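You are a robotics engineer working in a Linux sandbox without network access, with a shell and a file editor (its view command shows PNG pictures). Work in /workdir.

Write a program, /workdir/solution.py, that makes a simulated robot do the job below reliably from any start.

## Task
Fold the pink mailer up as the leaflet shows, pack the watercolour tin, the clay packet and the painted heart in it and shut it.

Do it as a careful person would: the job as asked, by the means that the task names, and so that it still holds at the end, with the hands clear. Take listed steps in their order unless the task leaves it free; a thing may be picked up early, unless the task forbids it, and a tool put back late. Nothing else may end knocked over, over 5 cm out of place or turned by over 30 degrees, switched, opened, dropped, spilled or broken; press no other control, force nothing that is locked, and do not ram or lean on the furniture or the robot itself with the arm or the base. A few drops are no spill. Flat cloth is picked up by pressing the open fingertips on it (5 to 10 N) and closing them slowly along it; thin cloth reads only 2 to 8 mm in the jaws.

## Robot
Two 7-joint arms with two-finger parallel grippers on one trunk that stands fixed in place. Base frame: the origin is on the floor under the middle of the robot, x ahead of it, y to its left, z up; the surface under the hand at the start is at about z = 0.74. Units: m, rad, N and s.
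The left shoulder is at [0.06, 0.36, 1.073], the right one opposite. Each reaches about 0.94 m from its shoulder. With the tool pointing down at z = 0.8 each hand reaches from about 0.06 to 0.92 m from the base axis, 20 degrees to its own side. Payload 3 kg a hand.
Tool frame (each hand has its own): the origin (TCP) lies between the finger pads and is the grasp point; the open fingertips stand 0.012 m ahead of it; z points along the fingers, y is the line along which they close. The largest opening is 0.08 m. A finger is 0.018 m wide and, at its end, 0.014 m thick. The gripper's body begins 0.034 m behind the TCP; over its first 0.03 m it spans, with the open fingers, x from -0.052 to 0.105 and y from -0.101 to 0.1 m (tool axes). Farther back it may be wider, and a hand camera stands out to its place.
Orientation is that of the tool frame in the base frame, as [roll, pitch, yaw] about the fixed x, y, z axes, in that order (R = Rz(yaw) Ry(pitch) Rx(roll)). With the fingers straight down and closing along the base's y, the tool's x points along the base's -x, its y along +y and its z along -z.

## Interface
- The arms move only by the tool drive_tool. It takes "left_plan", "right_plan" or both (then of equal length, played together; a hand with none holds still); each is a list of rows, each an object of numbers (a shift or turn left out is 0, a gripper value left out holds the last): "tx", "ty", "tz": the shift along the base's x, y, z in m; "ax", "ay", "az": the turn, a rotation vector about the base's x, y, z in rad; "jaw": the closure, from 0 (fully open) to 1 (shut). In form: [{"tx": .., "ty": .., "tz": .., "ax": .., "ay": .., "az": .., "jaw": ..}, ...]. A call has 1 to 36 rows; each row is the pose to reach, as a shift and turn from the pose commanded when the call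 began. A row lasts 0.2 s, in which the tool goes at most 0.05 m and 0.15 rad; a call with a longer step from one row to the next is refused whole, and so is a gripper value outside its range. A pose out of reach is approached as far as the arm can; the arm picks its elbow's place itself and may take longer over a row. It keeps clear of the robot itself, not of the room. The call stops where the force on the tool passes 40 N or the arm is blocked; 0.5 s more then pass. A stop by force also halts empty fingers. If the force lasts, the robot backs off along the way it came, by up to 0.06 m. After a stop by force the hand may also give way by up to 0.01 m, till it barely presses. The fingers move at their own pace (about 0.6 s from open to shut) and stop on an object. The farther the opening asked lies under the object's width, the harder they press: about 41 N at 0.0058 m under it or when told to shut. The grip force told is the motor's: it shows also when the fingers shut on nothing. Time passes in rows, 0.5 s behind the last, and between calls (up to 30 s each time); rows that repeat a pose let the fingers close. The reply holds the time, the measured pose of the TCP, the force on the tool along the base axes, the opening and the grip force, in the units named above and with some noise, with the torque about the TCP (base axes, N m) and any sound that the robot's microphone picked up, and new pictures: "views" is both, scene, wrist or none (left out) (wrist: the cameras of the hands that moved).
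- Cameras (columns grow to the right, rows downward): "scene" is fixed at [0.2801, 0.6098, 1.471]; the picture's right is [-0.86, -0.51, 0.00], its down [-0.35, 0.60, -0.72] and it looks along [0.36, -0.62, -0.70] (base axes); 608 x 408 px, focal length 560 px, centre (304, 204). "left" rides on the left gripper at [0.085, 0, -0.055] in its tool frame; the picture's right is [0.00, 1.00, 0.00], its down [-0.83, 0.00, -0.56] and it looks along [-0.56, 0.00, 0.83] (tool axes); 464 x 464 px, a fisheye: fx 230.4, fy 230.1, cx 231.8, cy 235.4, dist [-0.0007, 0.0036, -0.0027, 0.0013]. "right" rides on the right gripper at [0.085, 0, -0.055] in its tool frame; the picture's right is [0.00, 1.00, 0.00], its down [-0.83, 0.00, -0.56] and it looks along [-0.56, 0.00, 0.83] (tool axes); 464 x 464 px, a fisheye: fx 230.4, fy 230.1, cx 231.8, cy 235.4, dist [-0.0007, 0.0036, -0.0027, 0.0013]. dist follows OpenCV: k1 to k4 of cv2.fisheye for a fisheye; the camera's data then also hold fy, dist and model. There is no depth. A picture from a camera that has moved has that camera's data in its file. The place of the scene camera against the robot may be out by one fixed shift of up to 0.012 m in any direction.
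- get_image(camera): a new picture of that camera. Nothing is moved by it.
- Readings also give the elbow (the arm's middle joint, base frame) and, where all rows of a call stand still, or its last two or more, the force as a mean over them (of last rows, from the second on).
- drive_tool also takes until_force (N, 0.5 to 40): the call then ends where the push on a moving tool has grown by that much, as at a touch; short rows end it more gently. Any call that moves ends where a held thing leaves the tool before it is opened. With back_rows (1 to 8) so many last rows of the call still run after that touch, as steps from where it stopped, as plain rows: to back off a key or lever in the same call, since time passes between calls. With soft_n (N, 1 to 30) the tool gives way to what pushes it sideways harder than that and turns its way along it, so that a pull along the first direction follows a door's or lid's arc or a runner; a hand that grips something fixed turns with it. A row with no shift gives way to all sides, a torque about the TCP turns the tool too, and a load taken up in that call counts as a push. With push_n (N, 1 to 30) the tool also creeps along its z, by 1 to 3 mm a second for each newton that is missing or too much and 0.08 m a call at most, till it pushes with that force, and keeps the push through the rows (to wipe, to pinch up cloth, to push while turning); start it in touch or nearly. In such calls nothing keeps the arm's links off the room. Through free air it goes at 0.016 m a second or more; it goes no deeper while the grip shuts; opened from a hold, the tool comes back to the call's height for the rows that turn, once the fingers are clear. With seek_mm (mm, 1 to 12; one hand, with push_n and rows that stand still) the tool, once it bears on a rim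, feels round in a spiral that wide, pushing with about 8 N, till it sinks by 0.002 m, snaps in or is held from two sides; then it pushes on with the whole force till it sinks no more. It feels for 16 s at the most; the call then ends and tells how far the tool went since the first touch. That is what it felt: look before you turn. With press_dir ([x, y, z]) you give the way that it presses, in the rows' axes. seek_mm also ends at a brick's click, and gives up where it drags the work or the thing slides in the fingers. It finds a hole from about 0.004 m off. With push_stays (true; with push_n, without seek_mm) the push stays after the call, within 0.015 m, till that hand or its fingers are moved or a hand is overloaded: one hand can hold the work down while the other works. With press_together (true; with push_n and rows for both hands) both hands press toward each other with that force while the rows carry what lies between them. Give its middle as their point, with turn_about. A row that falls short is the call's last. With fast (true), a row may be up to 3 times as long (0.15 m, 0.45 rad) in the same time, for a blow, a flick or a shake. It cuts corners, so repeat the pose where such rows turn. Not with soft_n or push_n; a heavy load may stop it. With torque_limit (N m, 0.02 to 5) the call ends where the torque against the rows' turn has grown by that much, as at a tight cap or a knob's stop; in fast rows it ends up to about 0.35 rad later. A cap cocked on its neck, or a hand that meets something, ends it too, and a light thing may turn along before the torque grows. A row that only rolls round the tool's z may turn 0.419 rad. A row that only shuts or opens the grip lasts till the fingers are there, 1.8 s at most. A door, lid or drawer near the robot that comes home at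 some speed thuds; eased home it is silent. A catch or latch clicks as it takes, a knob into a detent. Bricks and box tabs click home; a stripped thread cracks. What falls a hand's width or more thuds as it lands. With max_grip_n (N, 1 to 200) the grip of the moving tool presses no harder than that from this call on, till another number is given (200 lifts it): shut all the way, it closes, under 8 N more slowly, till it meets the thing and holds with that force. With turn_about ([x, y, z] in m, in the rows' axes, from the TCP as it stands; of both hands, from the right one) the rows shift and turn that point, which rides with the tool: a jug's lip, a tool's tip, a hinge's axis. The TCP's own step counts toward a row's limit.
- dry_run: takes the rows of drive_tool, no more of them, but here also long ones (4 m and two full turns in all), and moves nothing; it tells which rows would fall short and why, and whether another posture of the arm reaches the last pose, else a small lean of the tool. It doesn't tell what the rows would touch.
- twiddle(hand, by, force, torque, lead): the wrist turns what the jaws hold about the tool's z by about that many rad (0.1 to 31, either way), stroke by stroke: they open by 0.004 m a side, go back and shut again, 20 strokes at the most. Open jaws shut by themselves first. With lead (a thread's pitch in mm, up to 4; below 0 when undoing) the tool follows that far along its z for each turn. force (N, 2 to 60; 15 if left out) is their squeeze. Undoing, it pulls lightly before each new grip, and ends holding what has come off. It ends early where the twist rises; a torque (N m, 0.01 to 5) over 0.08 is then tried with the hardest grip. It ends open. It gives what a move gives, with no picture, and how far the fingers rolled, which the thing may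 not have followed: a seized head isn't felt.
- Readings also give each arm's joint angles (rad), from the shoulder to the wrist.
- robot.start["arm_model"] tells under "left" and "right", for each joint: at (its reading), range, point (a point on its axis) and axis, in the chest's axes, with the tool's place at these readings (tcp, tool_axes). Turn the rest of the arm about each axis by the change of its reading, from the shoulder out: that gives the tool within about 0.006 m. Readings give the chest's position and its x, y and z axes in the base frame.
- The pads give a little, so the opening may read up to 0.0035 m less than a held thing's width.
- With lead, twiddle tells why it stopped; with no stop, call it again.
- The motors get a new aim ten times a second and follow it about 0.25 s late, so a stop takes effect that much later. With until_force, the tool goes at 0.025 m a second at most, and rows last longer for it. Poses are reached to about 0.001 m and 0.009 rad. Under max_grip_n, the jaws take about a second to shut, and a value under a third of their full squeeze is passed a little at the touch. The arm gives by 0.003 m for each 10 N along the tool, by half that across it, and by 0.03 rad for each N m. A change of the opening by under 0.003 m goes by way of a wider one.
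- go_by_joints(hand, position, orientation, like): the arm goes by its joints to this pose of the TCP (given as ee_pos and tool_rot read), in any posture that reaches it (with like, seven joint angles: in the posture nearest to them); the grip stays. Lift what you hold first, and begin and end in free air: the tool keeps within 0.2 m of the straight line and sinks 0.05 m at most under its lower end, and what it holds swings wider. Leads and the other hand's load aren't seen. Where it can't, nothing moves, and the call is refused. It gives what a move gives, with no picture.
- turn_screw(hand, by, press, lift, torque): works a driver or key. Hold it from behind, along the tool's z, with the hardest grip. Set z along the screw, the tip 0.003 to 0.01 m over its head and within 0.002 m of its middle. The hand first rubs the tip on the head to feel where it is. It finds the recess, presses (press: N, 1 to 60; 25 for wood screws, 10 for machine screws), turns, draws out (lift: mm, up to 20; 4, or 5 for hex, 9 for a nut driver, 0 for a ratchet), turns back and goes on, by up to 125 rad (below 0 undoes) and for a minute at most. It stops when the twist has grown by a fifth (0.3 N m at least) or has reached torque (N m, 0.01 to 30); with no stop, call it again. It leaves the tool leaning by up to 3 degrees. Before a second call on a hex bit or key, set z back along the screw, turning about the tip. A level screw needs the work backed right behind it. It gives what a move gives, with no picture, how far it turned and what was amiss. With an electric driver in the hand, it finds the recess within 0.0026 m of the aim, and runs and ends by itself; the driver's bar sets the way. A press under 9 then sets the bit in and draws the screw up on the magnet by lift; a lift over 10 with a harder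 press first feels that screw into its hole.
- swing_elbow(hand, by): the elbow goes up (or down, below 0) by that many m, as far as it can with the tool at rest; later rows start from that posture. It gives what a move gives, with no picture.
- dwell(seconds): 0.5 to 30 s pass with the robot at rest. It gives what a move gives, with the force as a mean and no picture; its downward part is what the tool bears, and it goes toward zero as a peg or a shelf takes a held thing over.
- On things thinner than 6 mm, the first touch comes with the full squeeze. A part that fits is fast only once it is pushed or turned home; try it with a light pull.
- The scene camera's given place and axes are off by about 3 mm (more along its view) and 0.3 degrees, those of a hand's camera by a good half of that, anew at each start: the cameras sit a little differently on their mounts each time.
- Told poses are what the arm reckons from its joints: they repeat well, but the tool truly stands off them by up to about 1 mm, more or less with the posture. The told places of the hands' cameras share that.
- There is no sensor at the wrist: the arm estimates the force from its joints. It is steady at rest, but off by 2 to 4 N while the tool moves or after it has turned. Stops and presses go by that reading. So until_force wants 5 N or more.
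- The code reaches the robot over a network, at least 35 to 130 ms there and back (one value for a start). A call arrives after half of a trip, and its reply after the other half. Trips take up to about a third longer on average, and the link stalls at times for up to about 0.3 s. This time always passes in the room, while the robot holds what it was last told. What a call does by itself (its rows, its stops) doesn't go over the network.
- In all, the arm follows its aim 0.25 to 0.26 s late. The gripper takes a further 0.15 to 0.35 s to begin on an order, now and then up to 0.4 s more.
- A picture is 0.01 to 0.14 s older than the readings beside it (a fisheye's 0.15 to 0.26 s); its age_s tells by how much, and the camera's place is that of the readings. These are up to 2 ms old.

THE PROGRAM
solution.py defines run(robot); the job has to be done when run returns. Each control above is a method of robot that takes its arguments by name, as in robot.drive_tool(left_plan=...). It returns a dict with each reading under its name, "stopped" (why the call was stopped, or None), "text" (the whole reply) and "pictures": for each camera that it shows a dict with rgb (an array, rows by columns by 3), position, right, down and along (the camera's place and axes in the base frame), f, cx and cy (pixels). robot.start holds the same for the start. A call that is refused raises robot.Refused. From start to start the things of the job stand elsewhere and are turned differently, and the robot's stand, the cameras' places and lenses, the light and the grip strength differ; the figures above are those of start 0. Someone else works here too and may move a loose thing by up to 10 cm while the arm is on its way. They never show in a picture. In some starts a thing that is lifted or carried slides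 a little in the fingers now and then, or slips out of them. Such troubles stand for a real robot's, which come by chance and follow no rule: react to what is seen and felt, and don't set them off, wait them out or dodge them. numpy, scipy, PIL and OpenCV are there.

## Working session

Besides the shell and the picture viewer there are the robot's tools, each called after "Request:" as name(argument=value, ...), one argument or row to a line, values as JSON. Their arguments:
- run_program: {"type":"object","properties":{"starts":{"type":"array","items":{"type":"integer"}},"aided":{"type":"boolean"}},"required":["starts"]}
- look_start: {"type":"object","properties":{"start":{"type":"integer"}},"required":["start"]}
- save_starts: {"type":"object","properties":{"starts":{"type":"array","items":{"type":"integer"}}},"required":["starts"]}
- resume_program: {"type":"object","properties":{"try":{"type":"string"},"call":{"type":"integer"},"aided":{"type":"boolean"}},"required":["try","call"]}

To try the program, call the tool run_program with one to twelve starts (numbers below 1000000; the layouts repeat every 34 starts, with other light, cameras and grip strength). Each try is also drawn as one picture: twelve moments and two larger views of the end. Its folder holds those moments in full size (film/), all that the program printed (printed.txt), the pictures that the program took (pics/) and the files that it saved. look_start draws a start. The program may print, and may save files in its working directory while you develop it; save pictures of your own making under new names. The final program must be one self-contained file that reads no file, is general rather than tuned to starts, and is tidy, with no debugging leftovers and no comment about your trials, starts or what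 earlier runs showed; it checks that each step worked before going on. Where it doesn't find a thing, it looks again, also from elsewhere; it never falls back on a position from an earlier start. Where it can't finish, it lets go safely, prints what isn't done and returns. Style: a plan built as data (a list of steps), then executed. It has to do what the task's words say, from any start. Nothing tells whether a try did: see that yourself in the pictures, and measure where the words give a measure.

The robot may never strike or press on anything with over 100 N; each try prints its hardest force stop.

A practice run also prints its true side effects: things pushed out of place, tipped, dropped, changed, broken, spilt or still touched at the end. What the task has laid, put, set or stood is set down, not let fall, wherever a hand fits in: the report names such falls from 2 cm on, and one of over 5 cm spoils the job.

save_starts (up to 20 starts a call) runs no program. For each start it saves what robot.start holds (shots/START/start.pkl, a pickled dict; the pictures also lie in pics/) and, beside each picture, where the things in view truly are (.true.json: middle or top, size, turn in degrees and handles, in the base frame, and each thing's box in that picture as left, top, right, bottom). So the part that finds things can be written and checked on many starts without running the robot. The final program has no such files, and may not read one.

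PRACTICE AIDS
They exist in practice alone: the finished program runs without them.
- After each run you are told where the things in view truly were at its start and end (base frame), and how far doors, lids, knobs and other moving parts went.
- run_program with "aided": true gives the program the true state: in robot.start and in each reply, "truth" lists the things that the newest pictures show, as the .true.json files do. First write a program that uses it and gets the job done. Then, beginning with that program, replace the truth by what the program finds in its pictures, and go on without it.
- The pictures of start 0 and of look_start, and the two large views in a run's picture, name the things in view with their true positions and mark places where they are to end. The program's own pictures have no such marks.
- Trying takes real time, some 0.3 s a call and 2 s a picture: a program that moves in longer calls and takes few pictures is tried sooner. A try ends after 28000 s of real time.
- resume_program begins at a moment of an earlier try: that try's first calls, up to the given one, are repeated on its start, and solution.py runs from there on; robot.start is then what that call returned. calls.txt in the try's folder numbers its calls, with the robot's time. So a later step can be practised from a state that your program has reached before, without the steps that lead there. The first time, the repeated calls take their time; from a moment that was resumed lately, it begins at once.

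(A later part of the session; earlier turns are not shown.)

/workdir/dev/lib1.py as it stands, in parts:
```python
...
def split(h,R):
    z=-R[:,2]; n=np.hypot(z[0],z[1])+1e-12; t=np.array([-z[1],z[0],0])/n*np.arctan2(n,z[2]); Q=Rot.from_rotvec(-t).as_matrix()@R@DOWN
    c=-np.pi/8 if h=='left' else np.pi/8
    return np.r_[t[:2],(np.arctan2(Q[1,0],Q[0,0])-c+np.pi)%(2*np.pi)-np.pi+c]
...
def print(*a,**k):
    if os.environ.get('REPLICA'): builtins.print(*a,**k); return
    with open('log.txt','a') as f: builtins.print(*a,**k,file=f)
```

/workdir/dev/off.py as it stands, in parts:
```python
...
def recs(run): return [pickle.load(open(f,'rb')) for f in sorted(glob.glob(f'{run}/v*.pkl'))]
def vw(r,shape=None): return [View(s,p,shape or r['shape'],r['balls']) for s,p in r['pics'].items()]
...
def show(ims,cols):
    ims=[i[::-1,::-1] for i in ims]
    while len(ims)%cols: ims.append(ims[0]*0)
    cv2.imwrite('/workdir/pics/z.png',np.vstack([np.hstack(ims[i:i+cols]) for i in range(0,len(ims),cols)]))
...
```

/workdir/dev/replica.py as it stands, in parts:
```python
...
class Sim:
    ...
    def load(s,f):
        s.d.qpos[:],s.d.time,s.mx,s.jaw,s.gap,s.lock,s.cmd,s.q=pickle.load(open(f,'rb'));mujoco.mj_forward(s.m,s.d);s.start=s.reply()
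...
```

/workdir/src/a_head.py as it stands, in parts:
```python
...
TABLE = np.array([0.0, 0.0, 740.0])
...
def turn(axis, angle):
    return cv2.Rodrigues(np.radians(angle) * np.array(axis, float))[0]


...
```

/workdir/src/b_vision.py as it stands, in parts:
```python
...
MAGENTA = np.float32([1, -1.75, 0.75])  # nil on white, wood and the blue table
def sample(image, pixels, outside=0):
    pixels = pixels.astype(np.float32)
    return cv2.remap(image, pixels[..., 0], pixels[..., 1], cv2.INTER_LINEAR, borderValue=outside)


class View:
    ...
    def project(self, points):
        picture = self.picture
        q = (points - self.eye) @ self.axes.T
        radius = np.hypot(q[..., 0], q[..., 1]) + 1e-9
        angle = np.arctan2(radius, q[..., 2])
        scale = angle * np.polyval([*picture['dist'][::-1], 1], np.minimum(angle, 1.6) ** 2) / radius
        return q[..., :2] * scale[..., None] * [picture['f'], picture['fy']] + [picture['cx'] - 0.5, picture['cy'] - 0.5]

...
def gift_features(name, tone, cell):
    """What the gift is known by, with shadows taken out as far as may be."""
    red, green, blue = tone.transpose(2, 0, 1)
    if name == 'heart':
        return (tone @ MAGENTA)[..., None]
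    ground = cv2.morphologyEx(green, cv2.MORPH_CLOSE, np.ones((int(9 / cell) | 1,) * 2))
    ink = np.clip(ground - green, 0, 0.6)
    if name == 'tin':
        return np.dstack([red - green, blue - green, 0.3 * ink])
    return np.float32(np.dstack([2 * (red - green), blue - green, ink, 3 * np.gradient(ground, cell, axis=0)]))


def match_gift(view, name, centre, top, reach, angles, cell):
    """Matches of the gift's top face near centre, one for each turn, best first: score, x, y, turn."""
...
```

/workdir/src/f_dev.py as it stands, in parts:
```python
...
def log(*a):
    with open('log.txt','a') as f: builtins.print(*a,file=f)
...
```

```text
    try: carry_out(job,action,args,result); break
         ~~~~~~~~~^^^^^^^^^^^^^^^^^^^^^^^^
  File "solution.py", line 1067, in carry_out
    action(job, *arguments)
    ~~~~~~^^^^^^^^^^^^^^^^^
  File "solution.py", line 843, in fold_side
    lock_side(arms, side)
    ~~~~~~~~~^^^^^^^^^^^^
  File "solution.py", line 814, in lock_side
    arms.go(side, [nipping(width, lean, width) for width, lean in ((19, 2), (16, 4), (13, 6))], pace=5)
    ~~~~~~~^^^^^^^^^^^^^^^^^^^^^^^^^^^^^^^^^^^^^^^^^^^^^^^^^^^^^^^^^^^^^^^^^^^^^^^^^^^^^^^^^^^^^^^^^^^^
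  File "solution.py", line 478, in go
    self.move(**{side: way}, **options)
    ~~~~~~~~~^^^^^^^^^^^^^^^^^^^^^^^^^^
  File "solution.py", line 473, in move
    raise Trouble(self.reply['stopped'] or 'a pose was out of reach')
<run_path>.Trouble: stopped in row 3 (right hand): the held thing left the tool; the commanded pose is now the measured one

During handling of the above exception, another exception occurred:

Traceback (most recent call last):
  File "solution.py", line 1144, in run
    if i: job.look({n:job.shape[n] for n in result or {}})
          ~~~~~~~~^^^^^^^^^^^^^^^^^^^^^^^^^^^^^^^^^^^^^^^^
  File "solution.py", line 546, in look
    raise Trouble('the mailer is not to be seen as it should be')
<run_path>.Trouble: the mailer is not to be seen as it should be

start 112: the program ran to its end; ended at 80 s after 62 calls; force stops 0; side effects: none; picture: runs/041_start112/film.png
truly, at the start (base frame, m): pink mailer middle [0.638, 0.253, 0.741], turned -86.0 degrees; watercolour tin middle [0.737, -0.113, 0.754], turned -84.0 degrees; pink mailer inside top [0.642, 0.254, 0.743], turned -86.0 degrees; clay packet middle [0.652, -0.116, 0.754], turned -93.0 degrees; painted heart middle [0.567, -0.12, 0.754], turned -78.0 degrees; pink mailer left front ear middle [0.546, 0.355, 0.741], turned to -0.0 degrees (shut 90.0, open 0.0); pink mailer front wall middle [0.553, 0.247, 0.741], turned to 0.0 degrees (shut 90.0, open 0.0); pink mailer left outer wall middle [0.629, 0.373, 0.741], turned to -0.0 degrees (shut 90.0, open 0.0); gift board middle [0.652, -0.116, 0.743], turned -88.0 degrees; pink mailer left wall top middle [0.627, 0.408, 0.741], turned to 0.0 degrees (shut 90.0, open 0.0); pink mailer left inner wall middle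 [0.624, 0.442, 0.741], turned to 0.0 degrees (shut 90.0, open 0.0); pink mailer right front ear middle [0.562, 0.139, 0.741], turned to -0.0 degrees (shut 90.0, open 0.0); pink mailer left back ear middle [0.714, 0.368, 0.741], turned to 0.0 degrees (shut 90.0, open 0.0); pink mailer back wall middle [0.723, 0.26, 0.741], turned to -0.0 degrees (shut 90.0, open 0.0); pink mailer right outer wall middle [0.647, 0.134, 0.741], turned to -0.0 degrees (shut 90.0, open 0.0); pink mailer right wall top middle [0.65, 0.099, 0.741], turned to 0.0 degrees (shut 90.0, open 0.0)
truly, at the end (base frame, m): pink mailer middle [0.638, 0.253, 0.741], turned -86.0 degrees; watercolour tin middle [0.737, -0.113, 0.754], turned -84.0 degrees; pink mailer inside top [0.642, 0.254, 0.743], turned -86.0 degrees; clay packet middle [0.652, -0.116, 0.754], turned -93.0 degrees; painted heart middle [0.567, -0.12, 0.754], turned -78.0 degrees; pink mailer right back ear middle [0.73, 0.151, 0.741], turned to 0.0 degrees (shut 90.0, open 0.0); pink mailer left back ear middle [0.714, 0.368, 0.741], turned to 0.0 degrees (shut 90.0, open 0.0); pink mailer right wall top middle [0.65, 0.099, 0.741], turned to 0.0 degrees (shut 90.0, open 0.0); pink mailer left wall top middle [0.627, 0.408, 0.741], turned to 0.0 degrees (shut 90.0, open 0.0); pink mailer right inner wall middle [0.652, 0.065, 0.741], turned to 0.0 degrees (shut 90.0, open 0.0); pink mailer left inner wall middle [0.624, 0.442, 0.741], turned to 0.0 degrees (shut 90.0, open 0.0); pink mailer right outer wall middle [0.647, 0.134, 0.741], turned to -0.0 degrees (shut 90.0, open 0.0); pink mailer left outer wall middle [0.629, 0.373, 0.741], turned to -0.0 degrees (shut 90.0, open 0.0); pink mailer right lid wing middle [0.815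, 0.166, 0.741], turned to 0.0 degrees (shut 90.0, open 0.0); pink mailer left lid wing middle [0.8, 0.366, 0.741], turned to 0.0 degrees (shut 90.0, open 0.0); pink mailer back wall middle [0.723, 0.26, 0.741], turned to -0.0 degrees (shut 90.0, open 0.0)
truly, parts that move: pink mailer left front ear turns from 90 (shut) to 0 (open) degrees: -0 at the start, -0 to -0 on the way, -0 at the end; pink mailer front wall turns from 90 (shut) to 0 (open) degrees: 0 at the start, 0 to 0 on the way, 0 at the end; pink mailer left outer wall turns from 90 (shut) to 0 (open) degrees: -0 at the start, -0 to -0 on the way, -0 at the end; pink mailer left wall top turns from 90 (shut) to 0 (open) degrees: 0 at the start, 0 to 0 on the way, 0 at the end; pink mailer left inner wall turns from 90 (shut) to 0 (open) degrees: 0 at the start, 0 to 0 on the way, 0 at the end; pink mailer right front ear turns from 90 (shut) to 0 (open) degrees: -0 at the start, -0 to -0 on the way, -0 at the end; pink mailer left back ear turns from 90 (shut) to 0 (open) degrees: 0 at the start, 0 to 0 on the way, 0 at the end; pink mailer back wall turns from 90 (shut) to 0 (open) degrees: -0 at the start, -0 to -0 on the way, -0 at the end
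```

```bash
cd /workdir && python dev/S.py | sed 's/the commanded pose is now the measured one//g' | cut -c1-1100
```

```text
01:58
041_start100 | RT=91/89 | LT=88/89 | 10:!! 196 pack 921 ['stopped in row 17 (right hand): the held thing left the tool; '] | 10:TROUBLE 196 stopped in row 17 (right hand): the held thing left the tool;  | 10:RT=89 RO=90 RFE=89 RI=91 RBE=89 front=87 back=85 LT=89 x=524 y=160 | tin=0.29 e262 | tin=0.88 e1 @2,24,11 | 11:MOVED 246 watercolour tin [ 1. 25.  0.] | clay=0.80 e1 @3,9,11 | heart=0.96 e2 @-7,-31,11 | lid=87/91 | 17:DONE 322 640.8
041_start101 | RT=91/89 | LT=91/89 | tin=0.88 e1 @1,23,11 | clay=0.67 e3 | 11:!! 214 pack 921 ['stopped in row 10 (right hand): the held thing left the tool; '] | 11:TROUBLE 214 stopped in row 10 (right hand): the held thing left the tool;  | 11:MOVED 216 clay packet [-25.  56.   0.] | 11:RO=90 RT=89 RBE=89 RI=90 RFE=89 LT=89 LO=90 LFE=89 LI=91 x=568 y=174 | clay=0.48 e28 | clay=0.82 e4 | 11:MOVED 243 watercolour tin [ 0. 25.  0.] | clay=0.78 e1 @2,9,11 | heart=0.96 e0 @-8,-33,11 | lid=81/82 | 17:TROUBLE 318 the lid panel stands at 81 degrees | 17:RT=88 LT=88 RW=89 LW=89 RO=90 LO=90 LI=91 LBE=90 lid=82 tuck=96 front=87 x=553 y=176 | lid=82/82 | lid=96/91 | 17:DONE 338 697.2
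041_start102 | RT=90/88 | LT=86/89 | 10:MOVED 190 watercolour tin [-22.  22.   0.] | 10:TROUBLE 190 the tin is no longer under the hand | 10:LT=89 LO=90 LFE=89 LI=90 LBE=89 front=87 back=84 x=495 y=117 | tin=0.65 e1 | 10:MOVED 216 clay packet [-15.  -3.   0.] | tin=0.88 e3 @1,23,11 | 11:MOVED 238 watercolour tin [ 0. 26.  0.] | clay=0.83 e2 @2,9,11 | heart=0.97 e3 @-8,-36,11 | lid=87/87 | 17:DONE 314 638.8
041_start103 | 3:MOVED 66 pink mailer [ 6.  0. 23.] | 4:MOVED 80 pink mailer [ -4.  -2. -24.] | RT=91/89 | LT=83/90 | tin=0.88 e1 @0,25,11 | 11:MOVED 221 watercolour tin [ 0. 24.  0.] | clay=0.76 e0 @2,10,11 | heart=0.96 e2 @-8,-30,11 | lid=83 | 17:TROUBLE 296 the lid panel stands at 83 degrees | 17:RT=89 LT=89 LW=89 RW=89 LO=90 RO=90 LFE=89 RFE=89 RI=91 LI=90 RBE=90 x=554 y=192 | lid=83/82 | lid=98/91 | 17:DONE 316 629.4
041_start104 | RT=91/88 | 8:fit q=0.70 1s x=517.1(-3.9) y=161.1(+0.6) floor=-1.9(-1.9) front=91 back=80 LFE=85/89 LBE=90/89 LO=86/90 LT=81 | LT=81/90 | tin=0.87 e2 @2,24,11 | 11:MOVED 220 watercolour tin [ 0. 25.  0.] | clay=0.78 e1 @1,8,11 | heart=0.96 e3 @-8,-32,11 | lid=98 | 17:DONE 296 617.4
041_start105 | 3:MOVED 68 pink mailer [ 8.  0. 23.] | 4:MOVED 82 pink mailer [ -6.  -1. -24.] | RT=91/89 | LT=91/88 | tin=0.86 e1 @1,25,11 | 11:MOVED 223 watercolour tin [-1. 24.  0.] | clay=0.77 e1 @2,9,11 | heart=0.96 e1 @-7,-30,11 | lid=87 | 17:DONE 298 630.4
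041_start106 | 3:MOVED 66 pink mailer [ 8.  0. 23.] | 4:MOVED 80 pink mailer [ -4.  -2. -22.] | RT=91/90 | LT=91/90 | 10:!! 193 pack 921 ['stopped in row 19 (right hand): the held thing left the tool; '] | 10:TROUBLE 193 stopped in row 19 (right hand): the held thing left the tool;  | 10:LT=90 front=86 LI=90 LO=90 LFE=89 back=85 LBE=89 RT=89 floor=3 x=498 y=115 | tin=0.29 e352 | tin=0.94 e5 | 10:MOVED 213 pink mailer [36. 50.  1.] | 10:MOVED 222 pink mailer [ -5. 145.  -1.] | tin=0.96 e1 @1,24,8 | 10:fit q=0.18 1s x=498.0(-32.2) y=115.0(-194.8) floor=2.9(+5.2) lid=5/43 | 10:fit q=0.07 1s x=498.0(-32.2) y=115.0(-194.6) floor=2.9(+5.2) back=82/85 lid=5/43 | 10:fit q=0.21 1s x=498.0(-32.2) y=115.0(-194.6) floor=2.9(+5.2) back=82/85 lid=5/43 | 10:TROUBLE 239 the mailer is not to be seen as it should be | 10:lid=43 LW=-6 LT=92 RW=-3 front=86 RT=94 LI=87 LO=90 RFE=89 RI=86 floor=-2 x=530 y=310 | 10:fit q=0.17 2s x=498.0(-32.2) y=115.0(-194.8) floor=2.9(+5.2) lid=5/43 | 10:fit q=0.07 1s x=498.0(-32.2) y=115.0(-194.6) floor=2.9(+5.2) back=82/85 lid=5/43 | 10:fit q=0.17 1s x=498.0(-32.2) y=11
041_start108 | 3:MOVED 67 pink mailer [ 7.  0. 22.] | 4:MOVED 81 pink mailer [ -1.  -2. -23.] | RT=84/89 | LT=91/90 | tin=0.89 e3 @1,25,11 | 11:MOVED 222 watercolour tin [-2. 26.  0.] | clay=0.79 e3 @0,10,11 | heart=0.96 e4 @-9,-30,11 | lid=86 | 17:DONE 304 642.1
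041_start109 | 3:MOVED 66 pink mailer [ 8.  0. 23.] | 4:MOVED 80 pink mailer [ -4.  -1. -24.] | 4:fit q=0.70 2s x=569.2(-0.5) y=183.8(+1.8) floor=3.7(+0.3) tipped=-0/0 back=77 | 5:fit q=0.74 1s x=570.1(-0.6) y=183.6(+1.5) floor=3.7(+0.2) | 7:!! 146 lock_side 814 ['stopped in row 3 (right hand): the held thing left the tool; '] | 7:TROUBLE 146 stopped in row 3 (right hand): the held thing left the tool;  | 7:RI=103 RO=90 RFE=89 RT=71 RBE=90 front=85 back=91 floor=5 x=573 y=182 | 7:MOVED 156 pink mailer [-87. -50.  52.] | 7:fit q=0.22 2s x=570.8 y=183.1 floor=4.1 tipped=-0/77 front=78/84 back=73 RFE=81/81 RBE=75/76 RO=0/51 RT=0/53 R | RT=0/53 | 7:fit q=0.21 3s x=570.8 y=183.1 floor=4.1 tipped=-0/77 front=78/84 back=73 RFE=81/81 RBE=75/76 RO=0/51 RT=0/53 R | RT=0/53 | 7:fit q=0.22 2s x=570.8 y=183.1 floor=4.1 tipped=-0/77 front=78/84 back=73 RFE=81/81 RBE=75/76 RO=0/51 RT=0/53 R | RT=0/53
041_start110 | 7:!! 148 lock_side 814 ['stopped in row 3 (right hand): the held thing left the tool; '] | 7:TROUBLE 148 stopped in row 3 (right hand): the held thing left the tool;  | 7:RI=102 RO=90 RFE=89 RT=72 RBE=90 front=86 back=90 x=497 y=203 | 7:MOVED 158 pink mailer [-68. -70.  52.] | 7:fit q=0.20 2s x=496.6(+100.6) y=202.6(+95.4) floor=-0.2(-37.5) tipped=-0/77 front=77/84 back=73/77 RFE=78/82 R | RT=0/53 | 7:fit q=0.17 2s x=496.6 y=202.6 floor=-0.2 tipped=-0/77 front=77/84 back=73 RFE=78/82 RBE=72/76 RO=0/51 RT=0/53  | RT=0/53 | 7:fit q=0.24 2s x=496.6 y=202.6 floor=-0.2 tipped=-0/77 front=77/84 back=73 RFE=78/82 RBE=72/76 RO=0/51 RT=0/53  | RT=0/53
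041_start111 | 7:!! 148 lock_side 814 ['stopped in row 3 (right hand): the held thing left the tool; '] | 7:TROUBLE 148 stopped in row 3 (right hand): the held thing left the tool;  | 7:RI=102 RO=89 RFE=89 RT=72 RBE=90 front=86 back=91 x=494 y=192 | 7:MOVED 158 pink mailer [-85. -69.  52.] | 7:fit q=0.15 2s x=492.6 y=191.6 floor=0.4 tipped=-0/77 front=78/84 back=72 RFE=78/81 RBE=75/76 RO=0/50 RT=0/53 R | RT=0/53 | 7:fit q=0.16 3s x=492.6 y=191.6 floor=0.4 tipped=-0/77 front=78/84 back=72 RFE=78/81 RBE=75/76 RO=0/50 RT=0/53 R | RT=0/53 | 7:fit q=0.12 2s x=492.6 y=191.6 floor=0.4 tipped=-0/77 front=78/84 back=72 RFE=78/81 RBE=75/76 RO=0/50 RT=0/53 R | RT=0/53
041_start112 | 1:!! 25 slide_to_edge 615 ['right hand out of reach, approached as far as the arm can: row 1 (row 1: the arm is stretched; short by 0.031 m and 0.0 rad)'] | 1:TROUBLE 25 a pose was out of reach | 1:floor=4 x=638 y=253 | 1:!! 40 slide_to_edge 615 ['right hand out of reach, approached as far as the arm can: row 1 (row 1: the arm is stretched; short by 0.03 m and 0.0 rad)'] | 1:TROUBLE 40 a pose was out of reach | 1:floor=4 x=638 y=253 | 1:!! 56 slide_to_edge 615 ['right hand out of reach, approached as far as the arm can: row 1 (row 1: the arm is stretched; short by 0.03 m and 0.0 rad)'] | 1:TROUBLE 56 a pose was out of reach | 1:floor=4 x=638 y=253
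```

```bash
cd /workdir; cat > dev/t.py <<'E'
from off import *
for s in (101,102,103,104,108):
    R=recs(f'/workdir/runs/041_start{s}'); print('==',s)
    for r in R:
        if r['step']>=12 and r['fn']=='look':
            S={**r['shape'],**r['S']}; o=''
            for n in('watercolour tin','clay packet','painted heart'):
                if n in r['T']: t=r['T'][n]; p=turn(Z,-S['floor'])@(np.array(t['centre'])*1000-[S['x'],S['y'],740]); o+=f" {n[:4]} %.0f,%.0f,%.0f y{t['yaw']-S['floor']:.0f}"%tuple(p)
            print(r['step'],'%.0f %.0f %.1f'%(S['x'],S['y'],S['floor']),{k[:6]:round(r['S'][k]) for k in('lid','tuck','back','front','left wing','right wing') if k in r['S']} if r['step']>14 else '',o)
E
cd dev; python t.py | tr -d "':"; cd ..; for s in 101 102 103 104 108; do echo == $s;  grep -E "shut_lid" runs/041_start$s/q.txt | sed 's/ Q .*//; s/t=.* | //; s/shut_lid://' | tr -s ' ' | awk 'NR%6>2' | tr '\n' ';'; echo; done
```

```text
== 101
12 568 173 1.1   wate 1,50,11 y-181 clay 2,10,11 y-181 pain -9,-30,11 y178
13 564 175 -0.6   wate 1,50,11 y180 clay 2,9,11 y180 pain -9,-30,11 y178
14 561 174 -0.6   wate 3,50,11 y180 clay 2,10,11 y180 pain -8,-30,11 y178
15 558 174 -0.6 {tuck 82, left w 75, right  78}  wate 2,50,11 y180 clay 1,10,11 y180 pain -8,-30,11 y178
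16 555 176 0.0 {tuck 81, left w 88, right  88}  wate 1,50,11 y179 clay 1,10,11 y179 pain -10,-30,11 y178
17 553 176 0.0 {lid 82, tuck 96, front 87, left w 89, right  89}  wate 4,51,11 y179 clay 4,10,11 y179 pain -8,-30,11 y178
17 553 176 0.0 {lid 82, tuck 96, front 87, left w 89, right  89} 
17 554 176 0.0 {lid 91, tuck 88, front 87, right  89} 
== 102
12 496 112 1.1   wate 1,50,11 y-181 clay 1,10,11 y-181 pain -9,-31,11 y179
13 498 112 1.7   wate 0,51,11 y-181 clay 1,11,11 y-181 pain -8,-31,11 y-181
14 496 112 1.7   wate 1,50,11 y-181 clay 1,10,11 y-181 pain -8,-31,11 y-181
15 494 112 1.7 {left w 76, right  76}  wate 1,51,11 y-181 clay 1,10,11 y-181 pain -8,-31,11 y-181
16 486 112 1.1 {lid 33, tuck 80, left w 86, right  86}  wate -0,52,11 y-181 clay -0,11,11 y-181 pain -10,-31,11 y179
17 487 112 1.1 {lid 87, tuck 92, back 91, front 87, left w 89, right  89}  wate 0,53,11 y-181 clay 0,11,11 y-181 pain -9,-32,11 y178
== 103
12 568 190 2.3   wate 0,50,11 y-180 clay 2,9,11 y-180 pain -9,-29,11 y-180
13 568 192 1.7   wate -1,50,11 y-181 clay 1,9,11 y-181 pain -9,-29,11 y-181
14 562 192 1.7   wate -0,50,11 y-181 clay 1,9,11 y-181 pain -9,-29,11 y-181
15 562 192 1.7 {left w 78, right  76}  wate -1,50,11 y-180 clay 1,9,11 y-180 pain -9,-30,11 y-181
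16 559 192 1.1 {left w 87, right  87}  wate -3,50,11 y-180 clay -1,10,11 y-180 pain -13,-29,11 y-181
17 554 192 1.1 {left w 89, right  89}  wate 0,52,11 y-180 clay 0,9,11 y-180 pain -12,-30,11 y179
17 554 191 1.1 {lid 82, tuck 96, front 86, left w 89, right  89} 
17 555 191 1.1 {lid 91, tuck 88, front 86, right  89} 
== 104
12 521 160 0.0   wate -1,50,11 y179 clay 0,10,11 y179 pain -9,-30,11 y179
13 524 160 -0.6   wate -1,49,11 y180 clay -1,9,11 y180 pain -8,-30,11 y180
14 522 160 -0.6   wate -1,49,11 y180 clay -1,9,11 y180 pain -9,-30,11 y179
15 519 160 -0.6 {left w 77, right  77}  wate -1,49,11 y180 clay -1,9,11 y179 pain -10,-30,11 y179
16 511 160 0.0 {left w 87, right  87}  wate -3,50,11 y179 clay -3,10,11 y179 pain -12,-30,11 y179
17 509 161 0.0 {left w 89, right  89}  wate -2,52,11 y179 clay -2,10,11 y179 pain -11,-31,11 y179
== 108
12 572 161 4.6   wate 1,50,11 y-181 clay 0,9,11 y-181 pain -9,-30,11 y-180
13 576 161 4.6   wate 1,51,11 y-181 clay -1,10,11 y-181 pain -9,-29,11 y-180
14 572 161 4.6   wate 1,51,11 y-181 clay -0,10,11 y-181 pain -9,-29,11 y-180
15 572 161 4.6 {left w 76, right  75}  wate 2,51,11 y-181 clay -1,10,11 y-181 pain -9,-29,11 y-180
16 566 161 5.7 {left w 88, right  88}  wate 0,51,11 y-181 clay -1,10,11 y-181 pain -11,-29,11 y-180
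17 566 161 5.1 {left w 89, right  89}  wate 2,53,11 y-181 clay -1,10,11 y-181 pain -9,-31,11 y-180
== 101
311 1025 [541.2 176.9 109.7] F[-5 4 3] g52.2;312 1026 [530.8 177. 89.5] F[-2 6 6] g52.8;313 1027 [524.6 177.2 76.3] F[-6 1 8] g60.3;331 1025 [539.7 177.4 108.9] F[-3 3 2] g51.9;332 1026 [530.1 177.8 89.2] F[-4 4 4] g51.9;333 1027 [523.3 177.6 76.3] F[-5 0 7] g59.7;
== 102
307 1025 [478.5 111.8 116. ] F[-4 -2 6] g52.7;308 1026 [463.8 112. 89.5] F[-5 -3 5] g52.9;309 1027 [457.2 111.6 76. ] F[-4 -3 10] g60.2;
== 103
289 1025 [546.5 190.3 110.4] F[ 0 -2 5] g56.1;290 1026 [535.4 189.9 89.3] F[0 0 5] g52.8;291 1027 [529.6 189.8 75.9] F[ 2 -1 9] g59.8;309 1025 [541.5 190.7 108.2] F[ 1 -2 3] g52.8;310 1026 [532.1 190.2 89.1] F[2 0 4] g52.6;311 1027 [525.8 190.3 75.8] F[-1 -3 7] g59.4;
== 104
289 1025 [502.6 160.4 114. ] F[0 2 3] g50.5;290 1026 [488.8 159.9 89.9] F[1 3 3] g51.3;291 1027 [481.4 160.6 75.8] F[-1 2 8] g59.1;
== 108
296 1025 [555.5 159.4 111.2] F[-1 -4 4] g52.8;297 1026 [544. 158.1 89.3] F[ 0 -4 6] g52.9;298 1027 [537.6 157.9 76. ] F[-2 -3 9] g59.5;
```

```bash
cd /workdir && cat > dev/t.py <<'E'
from off import *
ims=[]
for s,n,lo,hi in ((100,'watercolour tin',196,217),(101,'clay packet',205,232),(106,'watercolour tin',193,214),(102,'watercolour tin',186,208)):
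    for r in recs(f'/workdir/runs/041_start{s}'):
        if lo<r['n']<hi and r['fn'] in('seek_gift','pick_up'):
            S=r['shape']; t=r['T'].get(n)
            if t: p=turn(Z,-S['floor'])@(np.array(t['centre'])*1000-[S['x'],S['y'],740]); print(s,r['n'],r['fn'],p,t['yaw'],t['tilt'])
            ims.append(cv2.resize(r['pics']['right']['rgb'][20:420,40:420,::-1],None,fx=.75,fy=.75))
show(ims,5)
E
cd dev; python t.py; cd ..; for s in 100 101 106; do grep -B2 -E "pack:921" runs/041_start$s/q.txt | sed 's/ Q .*//; s/ \[.* | / /' | tr -s ' ' | head -7| tr '\n' ';'; echo; done
```

```text
100 210 seek_gift [  41.3 -235.8    8. ] -158.0 0
100 213 seek_gift [  41.3 -235.8    8. ] -158.0 0
100 216 pick_up [  41.3 -235.8    8. ] -158.0 0
101 207 seek_gift [  82.2 -388.8   14. ] -90.0 0
101 210 pick_up [  82.2 -388.8   14. ] -90.0 0
101 227 seek_gift [  58.5 -332.5   14. ] -112.0 0
101 230 seek_gift [  58.5 -332.5   14. ] -112.0 0
106 207 seek_gift [  -1.1 -138.1    8. ] 166.0 0
106 210 seek_gift [  -1.1 -138.1    8. ] 166.0 0
106 213 pick_up [  -1.1 -138.1    8. ] 166.0 0
102 187 seek_gift [ 137.1 -426.4   14. ] -91.0 0
102 190 pick_up [ 115.3 -404.2   14. ] -90.0 0
102 204 seek_gift [ 114.9 -404.4   14. ] -90.0 0
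102 207 pick_up [ 114.9 -404.4   14. ] -90.0 0
194 pick_up:902 t=395.4 [ 693.6 -218.6 26.5] F[ 0 2 -3] g43.5;195 pick_up:904 t=396.4 [ 693.7 -218.3 61.7] F[ 0 2 -6] g43.5;196 pack:921 t=400.3 [513.4 1.7 94.5] F[0 1 2] g11.6;--;218 pick_up:902 t=430.7 [553.2 -80.2 19.6] F[2 0 0] g43.5;219 pick_up:904 t=431.7 [553.1 -80. 56.3] F[ 1 0 -2] g43.5;220 pack:921 t=434.2 [515.3 183.9 107.2] F[1 0 0] g43.5;
191 pick_up:902 t=411.0 [ 742.2 -212.8 25.6] F[-2 1 1] g43.5;192 pick_up:904 t=412.2 [ 742.1 -213.3 61.5] F[-2 4 3] g43.5;193 pack:921 t=416.8 [559. 199.5 107.2] F[0 1 0] g43.5;--;212 pick_up:902 t=445.7 [ 655.7 -221. 25.6] F[-3 3 2] g35.4;213 pick_up:904 t=446.8 [ 655. -221.4 60.8] F[-3 3 3] g35.4;214 pack:921 t=449.3 [593.9 -92.3 65.4] F[-2 3 0] g0.0;
191 pick_up:902 t=397.9 [ 652.4 -265.8 26.2] F[-1 -1 0] g43.5;192 pick_up:904 t=399.0 [ 652.4 -266.3 61.2] F[-1 -1 -1] g43.5;193 pack:921 t=403.7 [487.3 138.4 107. ] F[ 2 0 -2] g5.1;--;215 pick_up:902 t=435.9 [513.5 -25.7 20.8] F[-1 0 1] g43.5;216 pick_up:904 t=436.9 [513.6 -26.1 55.9] F[ 0 -1 -1] g43.5;217 pack:921 t=443.1 [489.2 138.6 107.3] F[ 0 -2 0] g43.5;
```

View /workdir/pics/z.png

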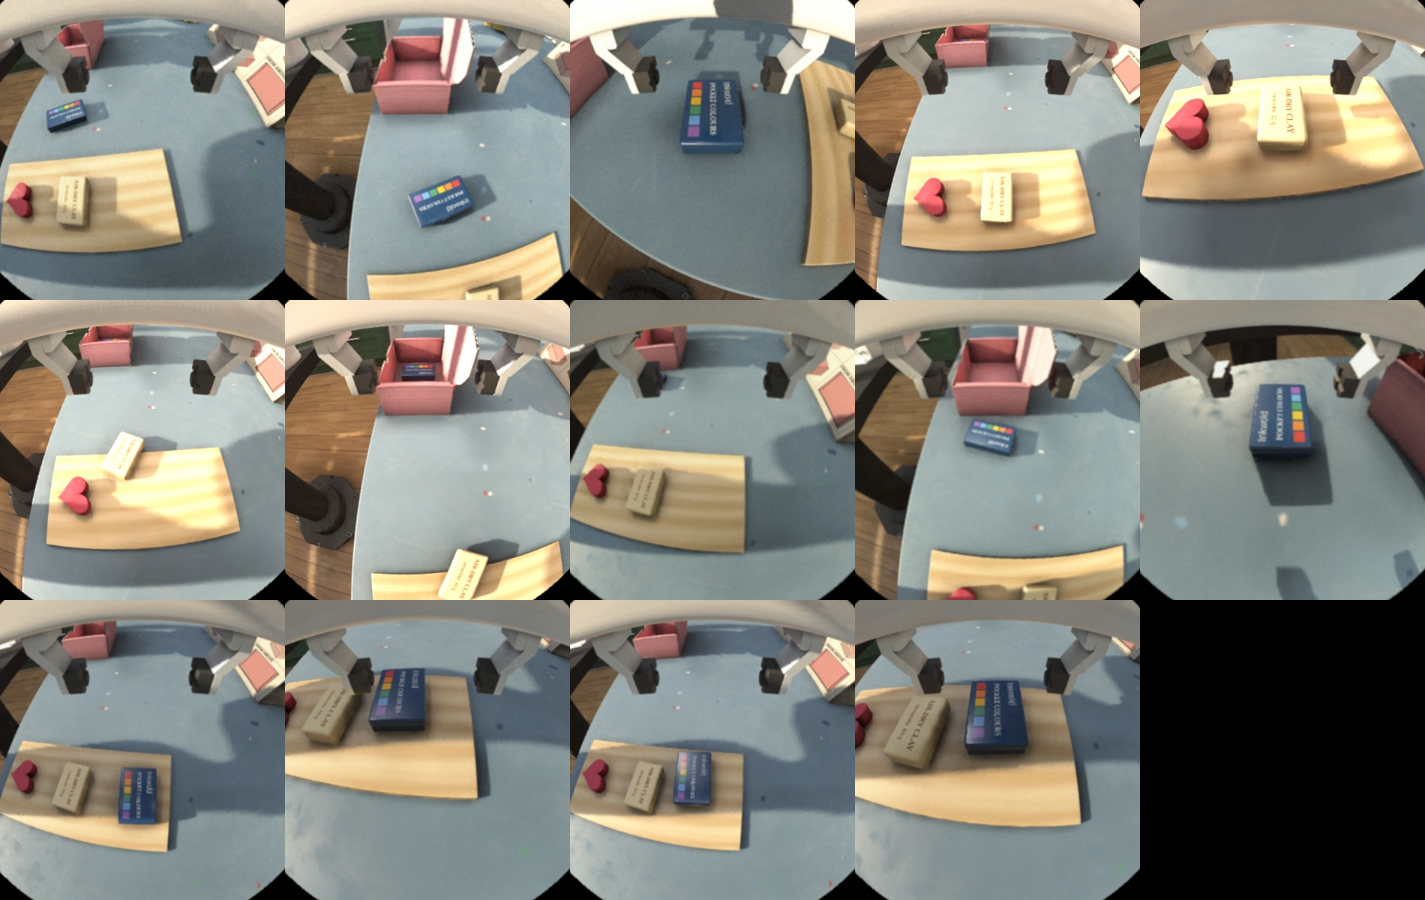

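```bash
cd /workdir
cat > dev/g5.py <<'E'
from off import *
from multiprocessing import Pool
def one(a):
    f,name=a; r=pickle.load(open(f,'rb')); t=[t for n,t in r['T'].items() if name in n.split()]
    if r['fn'] not in('seek_gift','pick_up','grasp') or not t: return
    v,=vw(r); c=(v.eye+v.axes[2]*v.eye[2]/-v.axes[2][2])[:2]*.5+v.eye[:2]*.5
    p=np.array(t[0]['centre'])*1000-TABLE; close=r['fn']!='seek_gift'
    if np.linalg.norm(p[:2]-c)>(50 if close else 110): return
    rough=match_gift(v,name,c,22,130,range(-180,180,8),1.5)
    fine=lambda L:[match_gift(v,name,(x,y),22,4,np.arange(-6,7,1.5)+a,0.5)[0] for _,x,y,a in L]
    d=lambda m:np.linalg.norm(np.array(m[1:3])-p[:2])
    good=[m for m in fine(rough[:5]) if d(m)<7]; bad=[m for m in fine([m for m in rough if d(m)>14][:4]) if d(m)>7]
    return (round(max(good)[0],2) if good else 0, round(max(bad)[0],2) if bad else 0, f.split('start')[1][:-4])
if __name__=='__main__':
    for name in sys.argv[1].split(','):
        R=[x for x in Pool(2).map(one,[(f,name) for g in sys.argv[2:] for f in sorted(glob.glob(f'/workdir/runs/{g}/v*.pkl'))]) if x]
        print(name,len(R),'lowest true',sorted(R)[:6],'highest false',sorted(R,key=lambda r:-r[1])[:4])
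E
cd dev; python g5.py clay,tin,heart '04*'; sed -i "s/    ground = cv2.morphologyEx(green, cv2.MORPH_CLOSE/    light = green if name == 'tin' else blue  # sunlight bleaches the packet's other colours\n    ground = cv2.morphologyEx(light, cv2.MORPH_CLOSE/; s/ink = np.clip(ground - green/ink = np.clip(ground - light/; s/\[2 \* (red - green), blue - green, ink,/[2 * (red - green), ink,/" ../src/b_vision.py; python g5.py clay '04*'
cat > t.py <<'E'
from off import *
ims=[]
for d in sorted(glob.glob('/workdir/runs/04*')):
    for r in recs(d):
        if r['step']==12 and r['fn'] in('is_in_box','pack'):
            v,=vw(r); S=r['shape']; g=np.stack(np.meshgrid(np.arange(-52,52.),np.arange(-80,80.),[19],indexing='ij'),-1)[:,:,0]
            im=sample(v.rgb,v.project(g@turn(Z,S['floor']).T+[S['x'],S['y'],0])); ims.append(cv2.resize(np.uint8(im)[...,::-1],None,fx=1.5,fy=1.5)); T=np.log(im+4)
            f=lambda a:'%.2f,%.2f'%(np.median(a@MAGENTA),np.median(a[...,0]-a[...,2]))
            print(d[-3:],'floor',f(T[80:98,10:60]),'tin',f(T[30:75,115:140]),'clay',f(T[30:75,80:100]),'heart',f(T[38:50,44:56]))
show(ims,4)
E
python t.py
```

```text
clay 28 lowest true [(0, 0.44, '101/v186'), (0, 0.48, '101/v227'), (0.67, 0.4, '101/v207'), (0.76, 0.49, '106/v186'), (0.78, 0.47, '106/v207'), (0.79, 0.48, '100/v189')] highest false [(0.87, 0.54, '31/v210'), (0.89, 0.54, '108/v209'), (0.9, 0.51, '102/v225'), (0.82, 0.5, '100/v233')]
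tin 16 lowest true [(0.65, 0.27, '102/v204'), (0.94, 0.32, '5/v185'), (0.94, 0.33, '106/v210'), (0.95, 0.31, '108/v187'), (0.95, 0.35, '102/v187'), (0.96, 0.29, '101/v186')] highest false [(0.96, 0.39, '18/v191'), (0.96, 0.39, '22/v196'), (0.96, 0.38, '31/v190'), (0.96, 0.37, '100/v189')]
heart 30 lowest true [(0.95, 0, '101/v255'), (0.95, 0.72, '101/v227'), (0.96, 0, '100/v258'), (0.96, 0, '102/v250'), (0.96, 0, '103/v232'), (0.96, 0, '104/v232')] highest false [(0.96, 0.73, '101/v207'), (0.95, 0.72, '101/v227'), (0.97, 0.72, '101/v233'), (0.98, 0, '18/v211')]
clay 28 lowest true [(0.63, 0.47, '101/v227'), (0.77, 0.49, '106/v186'), (0.8, 0.42, '101/v186'), (0.8, 0.5, '106/v207'), (0.82, 0.48, '100/v189'), (0.82, 0.51, '100/v233')] highest false [(0.88, 0.57, '31/v210'), (0.89, 0.56, '108/v209'), (0.9, 0.55, '102/v225'), (0.86, 0.51, '31/v024')]
t22 floor 0.50,0.44 tin 0.08,-0.45 clay 0.10,0.59 heart 1.31,0.97
100 floor 0.48,0.43 tin 0.09,-0.38 clay 0.08,0.58 heart 1.25,0.91
101 floor 0.48,0.55 tin 0.13,-0.24 clay 0.11,0.68 heart 1.22,1.01
102 floor 0.55,0.44 tin 0.12,-0.36 clay 0.12,0.56 heart 1.30,0.95
103 floor 0.56,0.42 tin 0.16,-0.32 clay 0.14,0.59 heart 1.29,0.91
104 floor 0.51,0.48 tin 0.11,-0.37 clay 0.11,0.62 heart 1.29,0.96
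105 floor 0.56,0.48 tin 0.14,-0.39 clay 0.16,0.65 heart 1.35,1.01
108 floor 0.44,0.47 tin 0.09,-0.30 clay 0.04,0.60 heart 1.21,0.95
```

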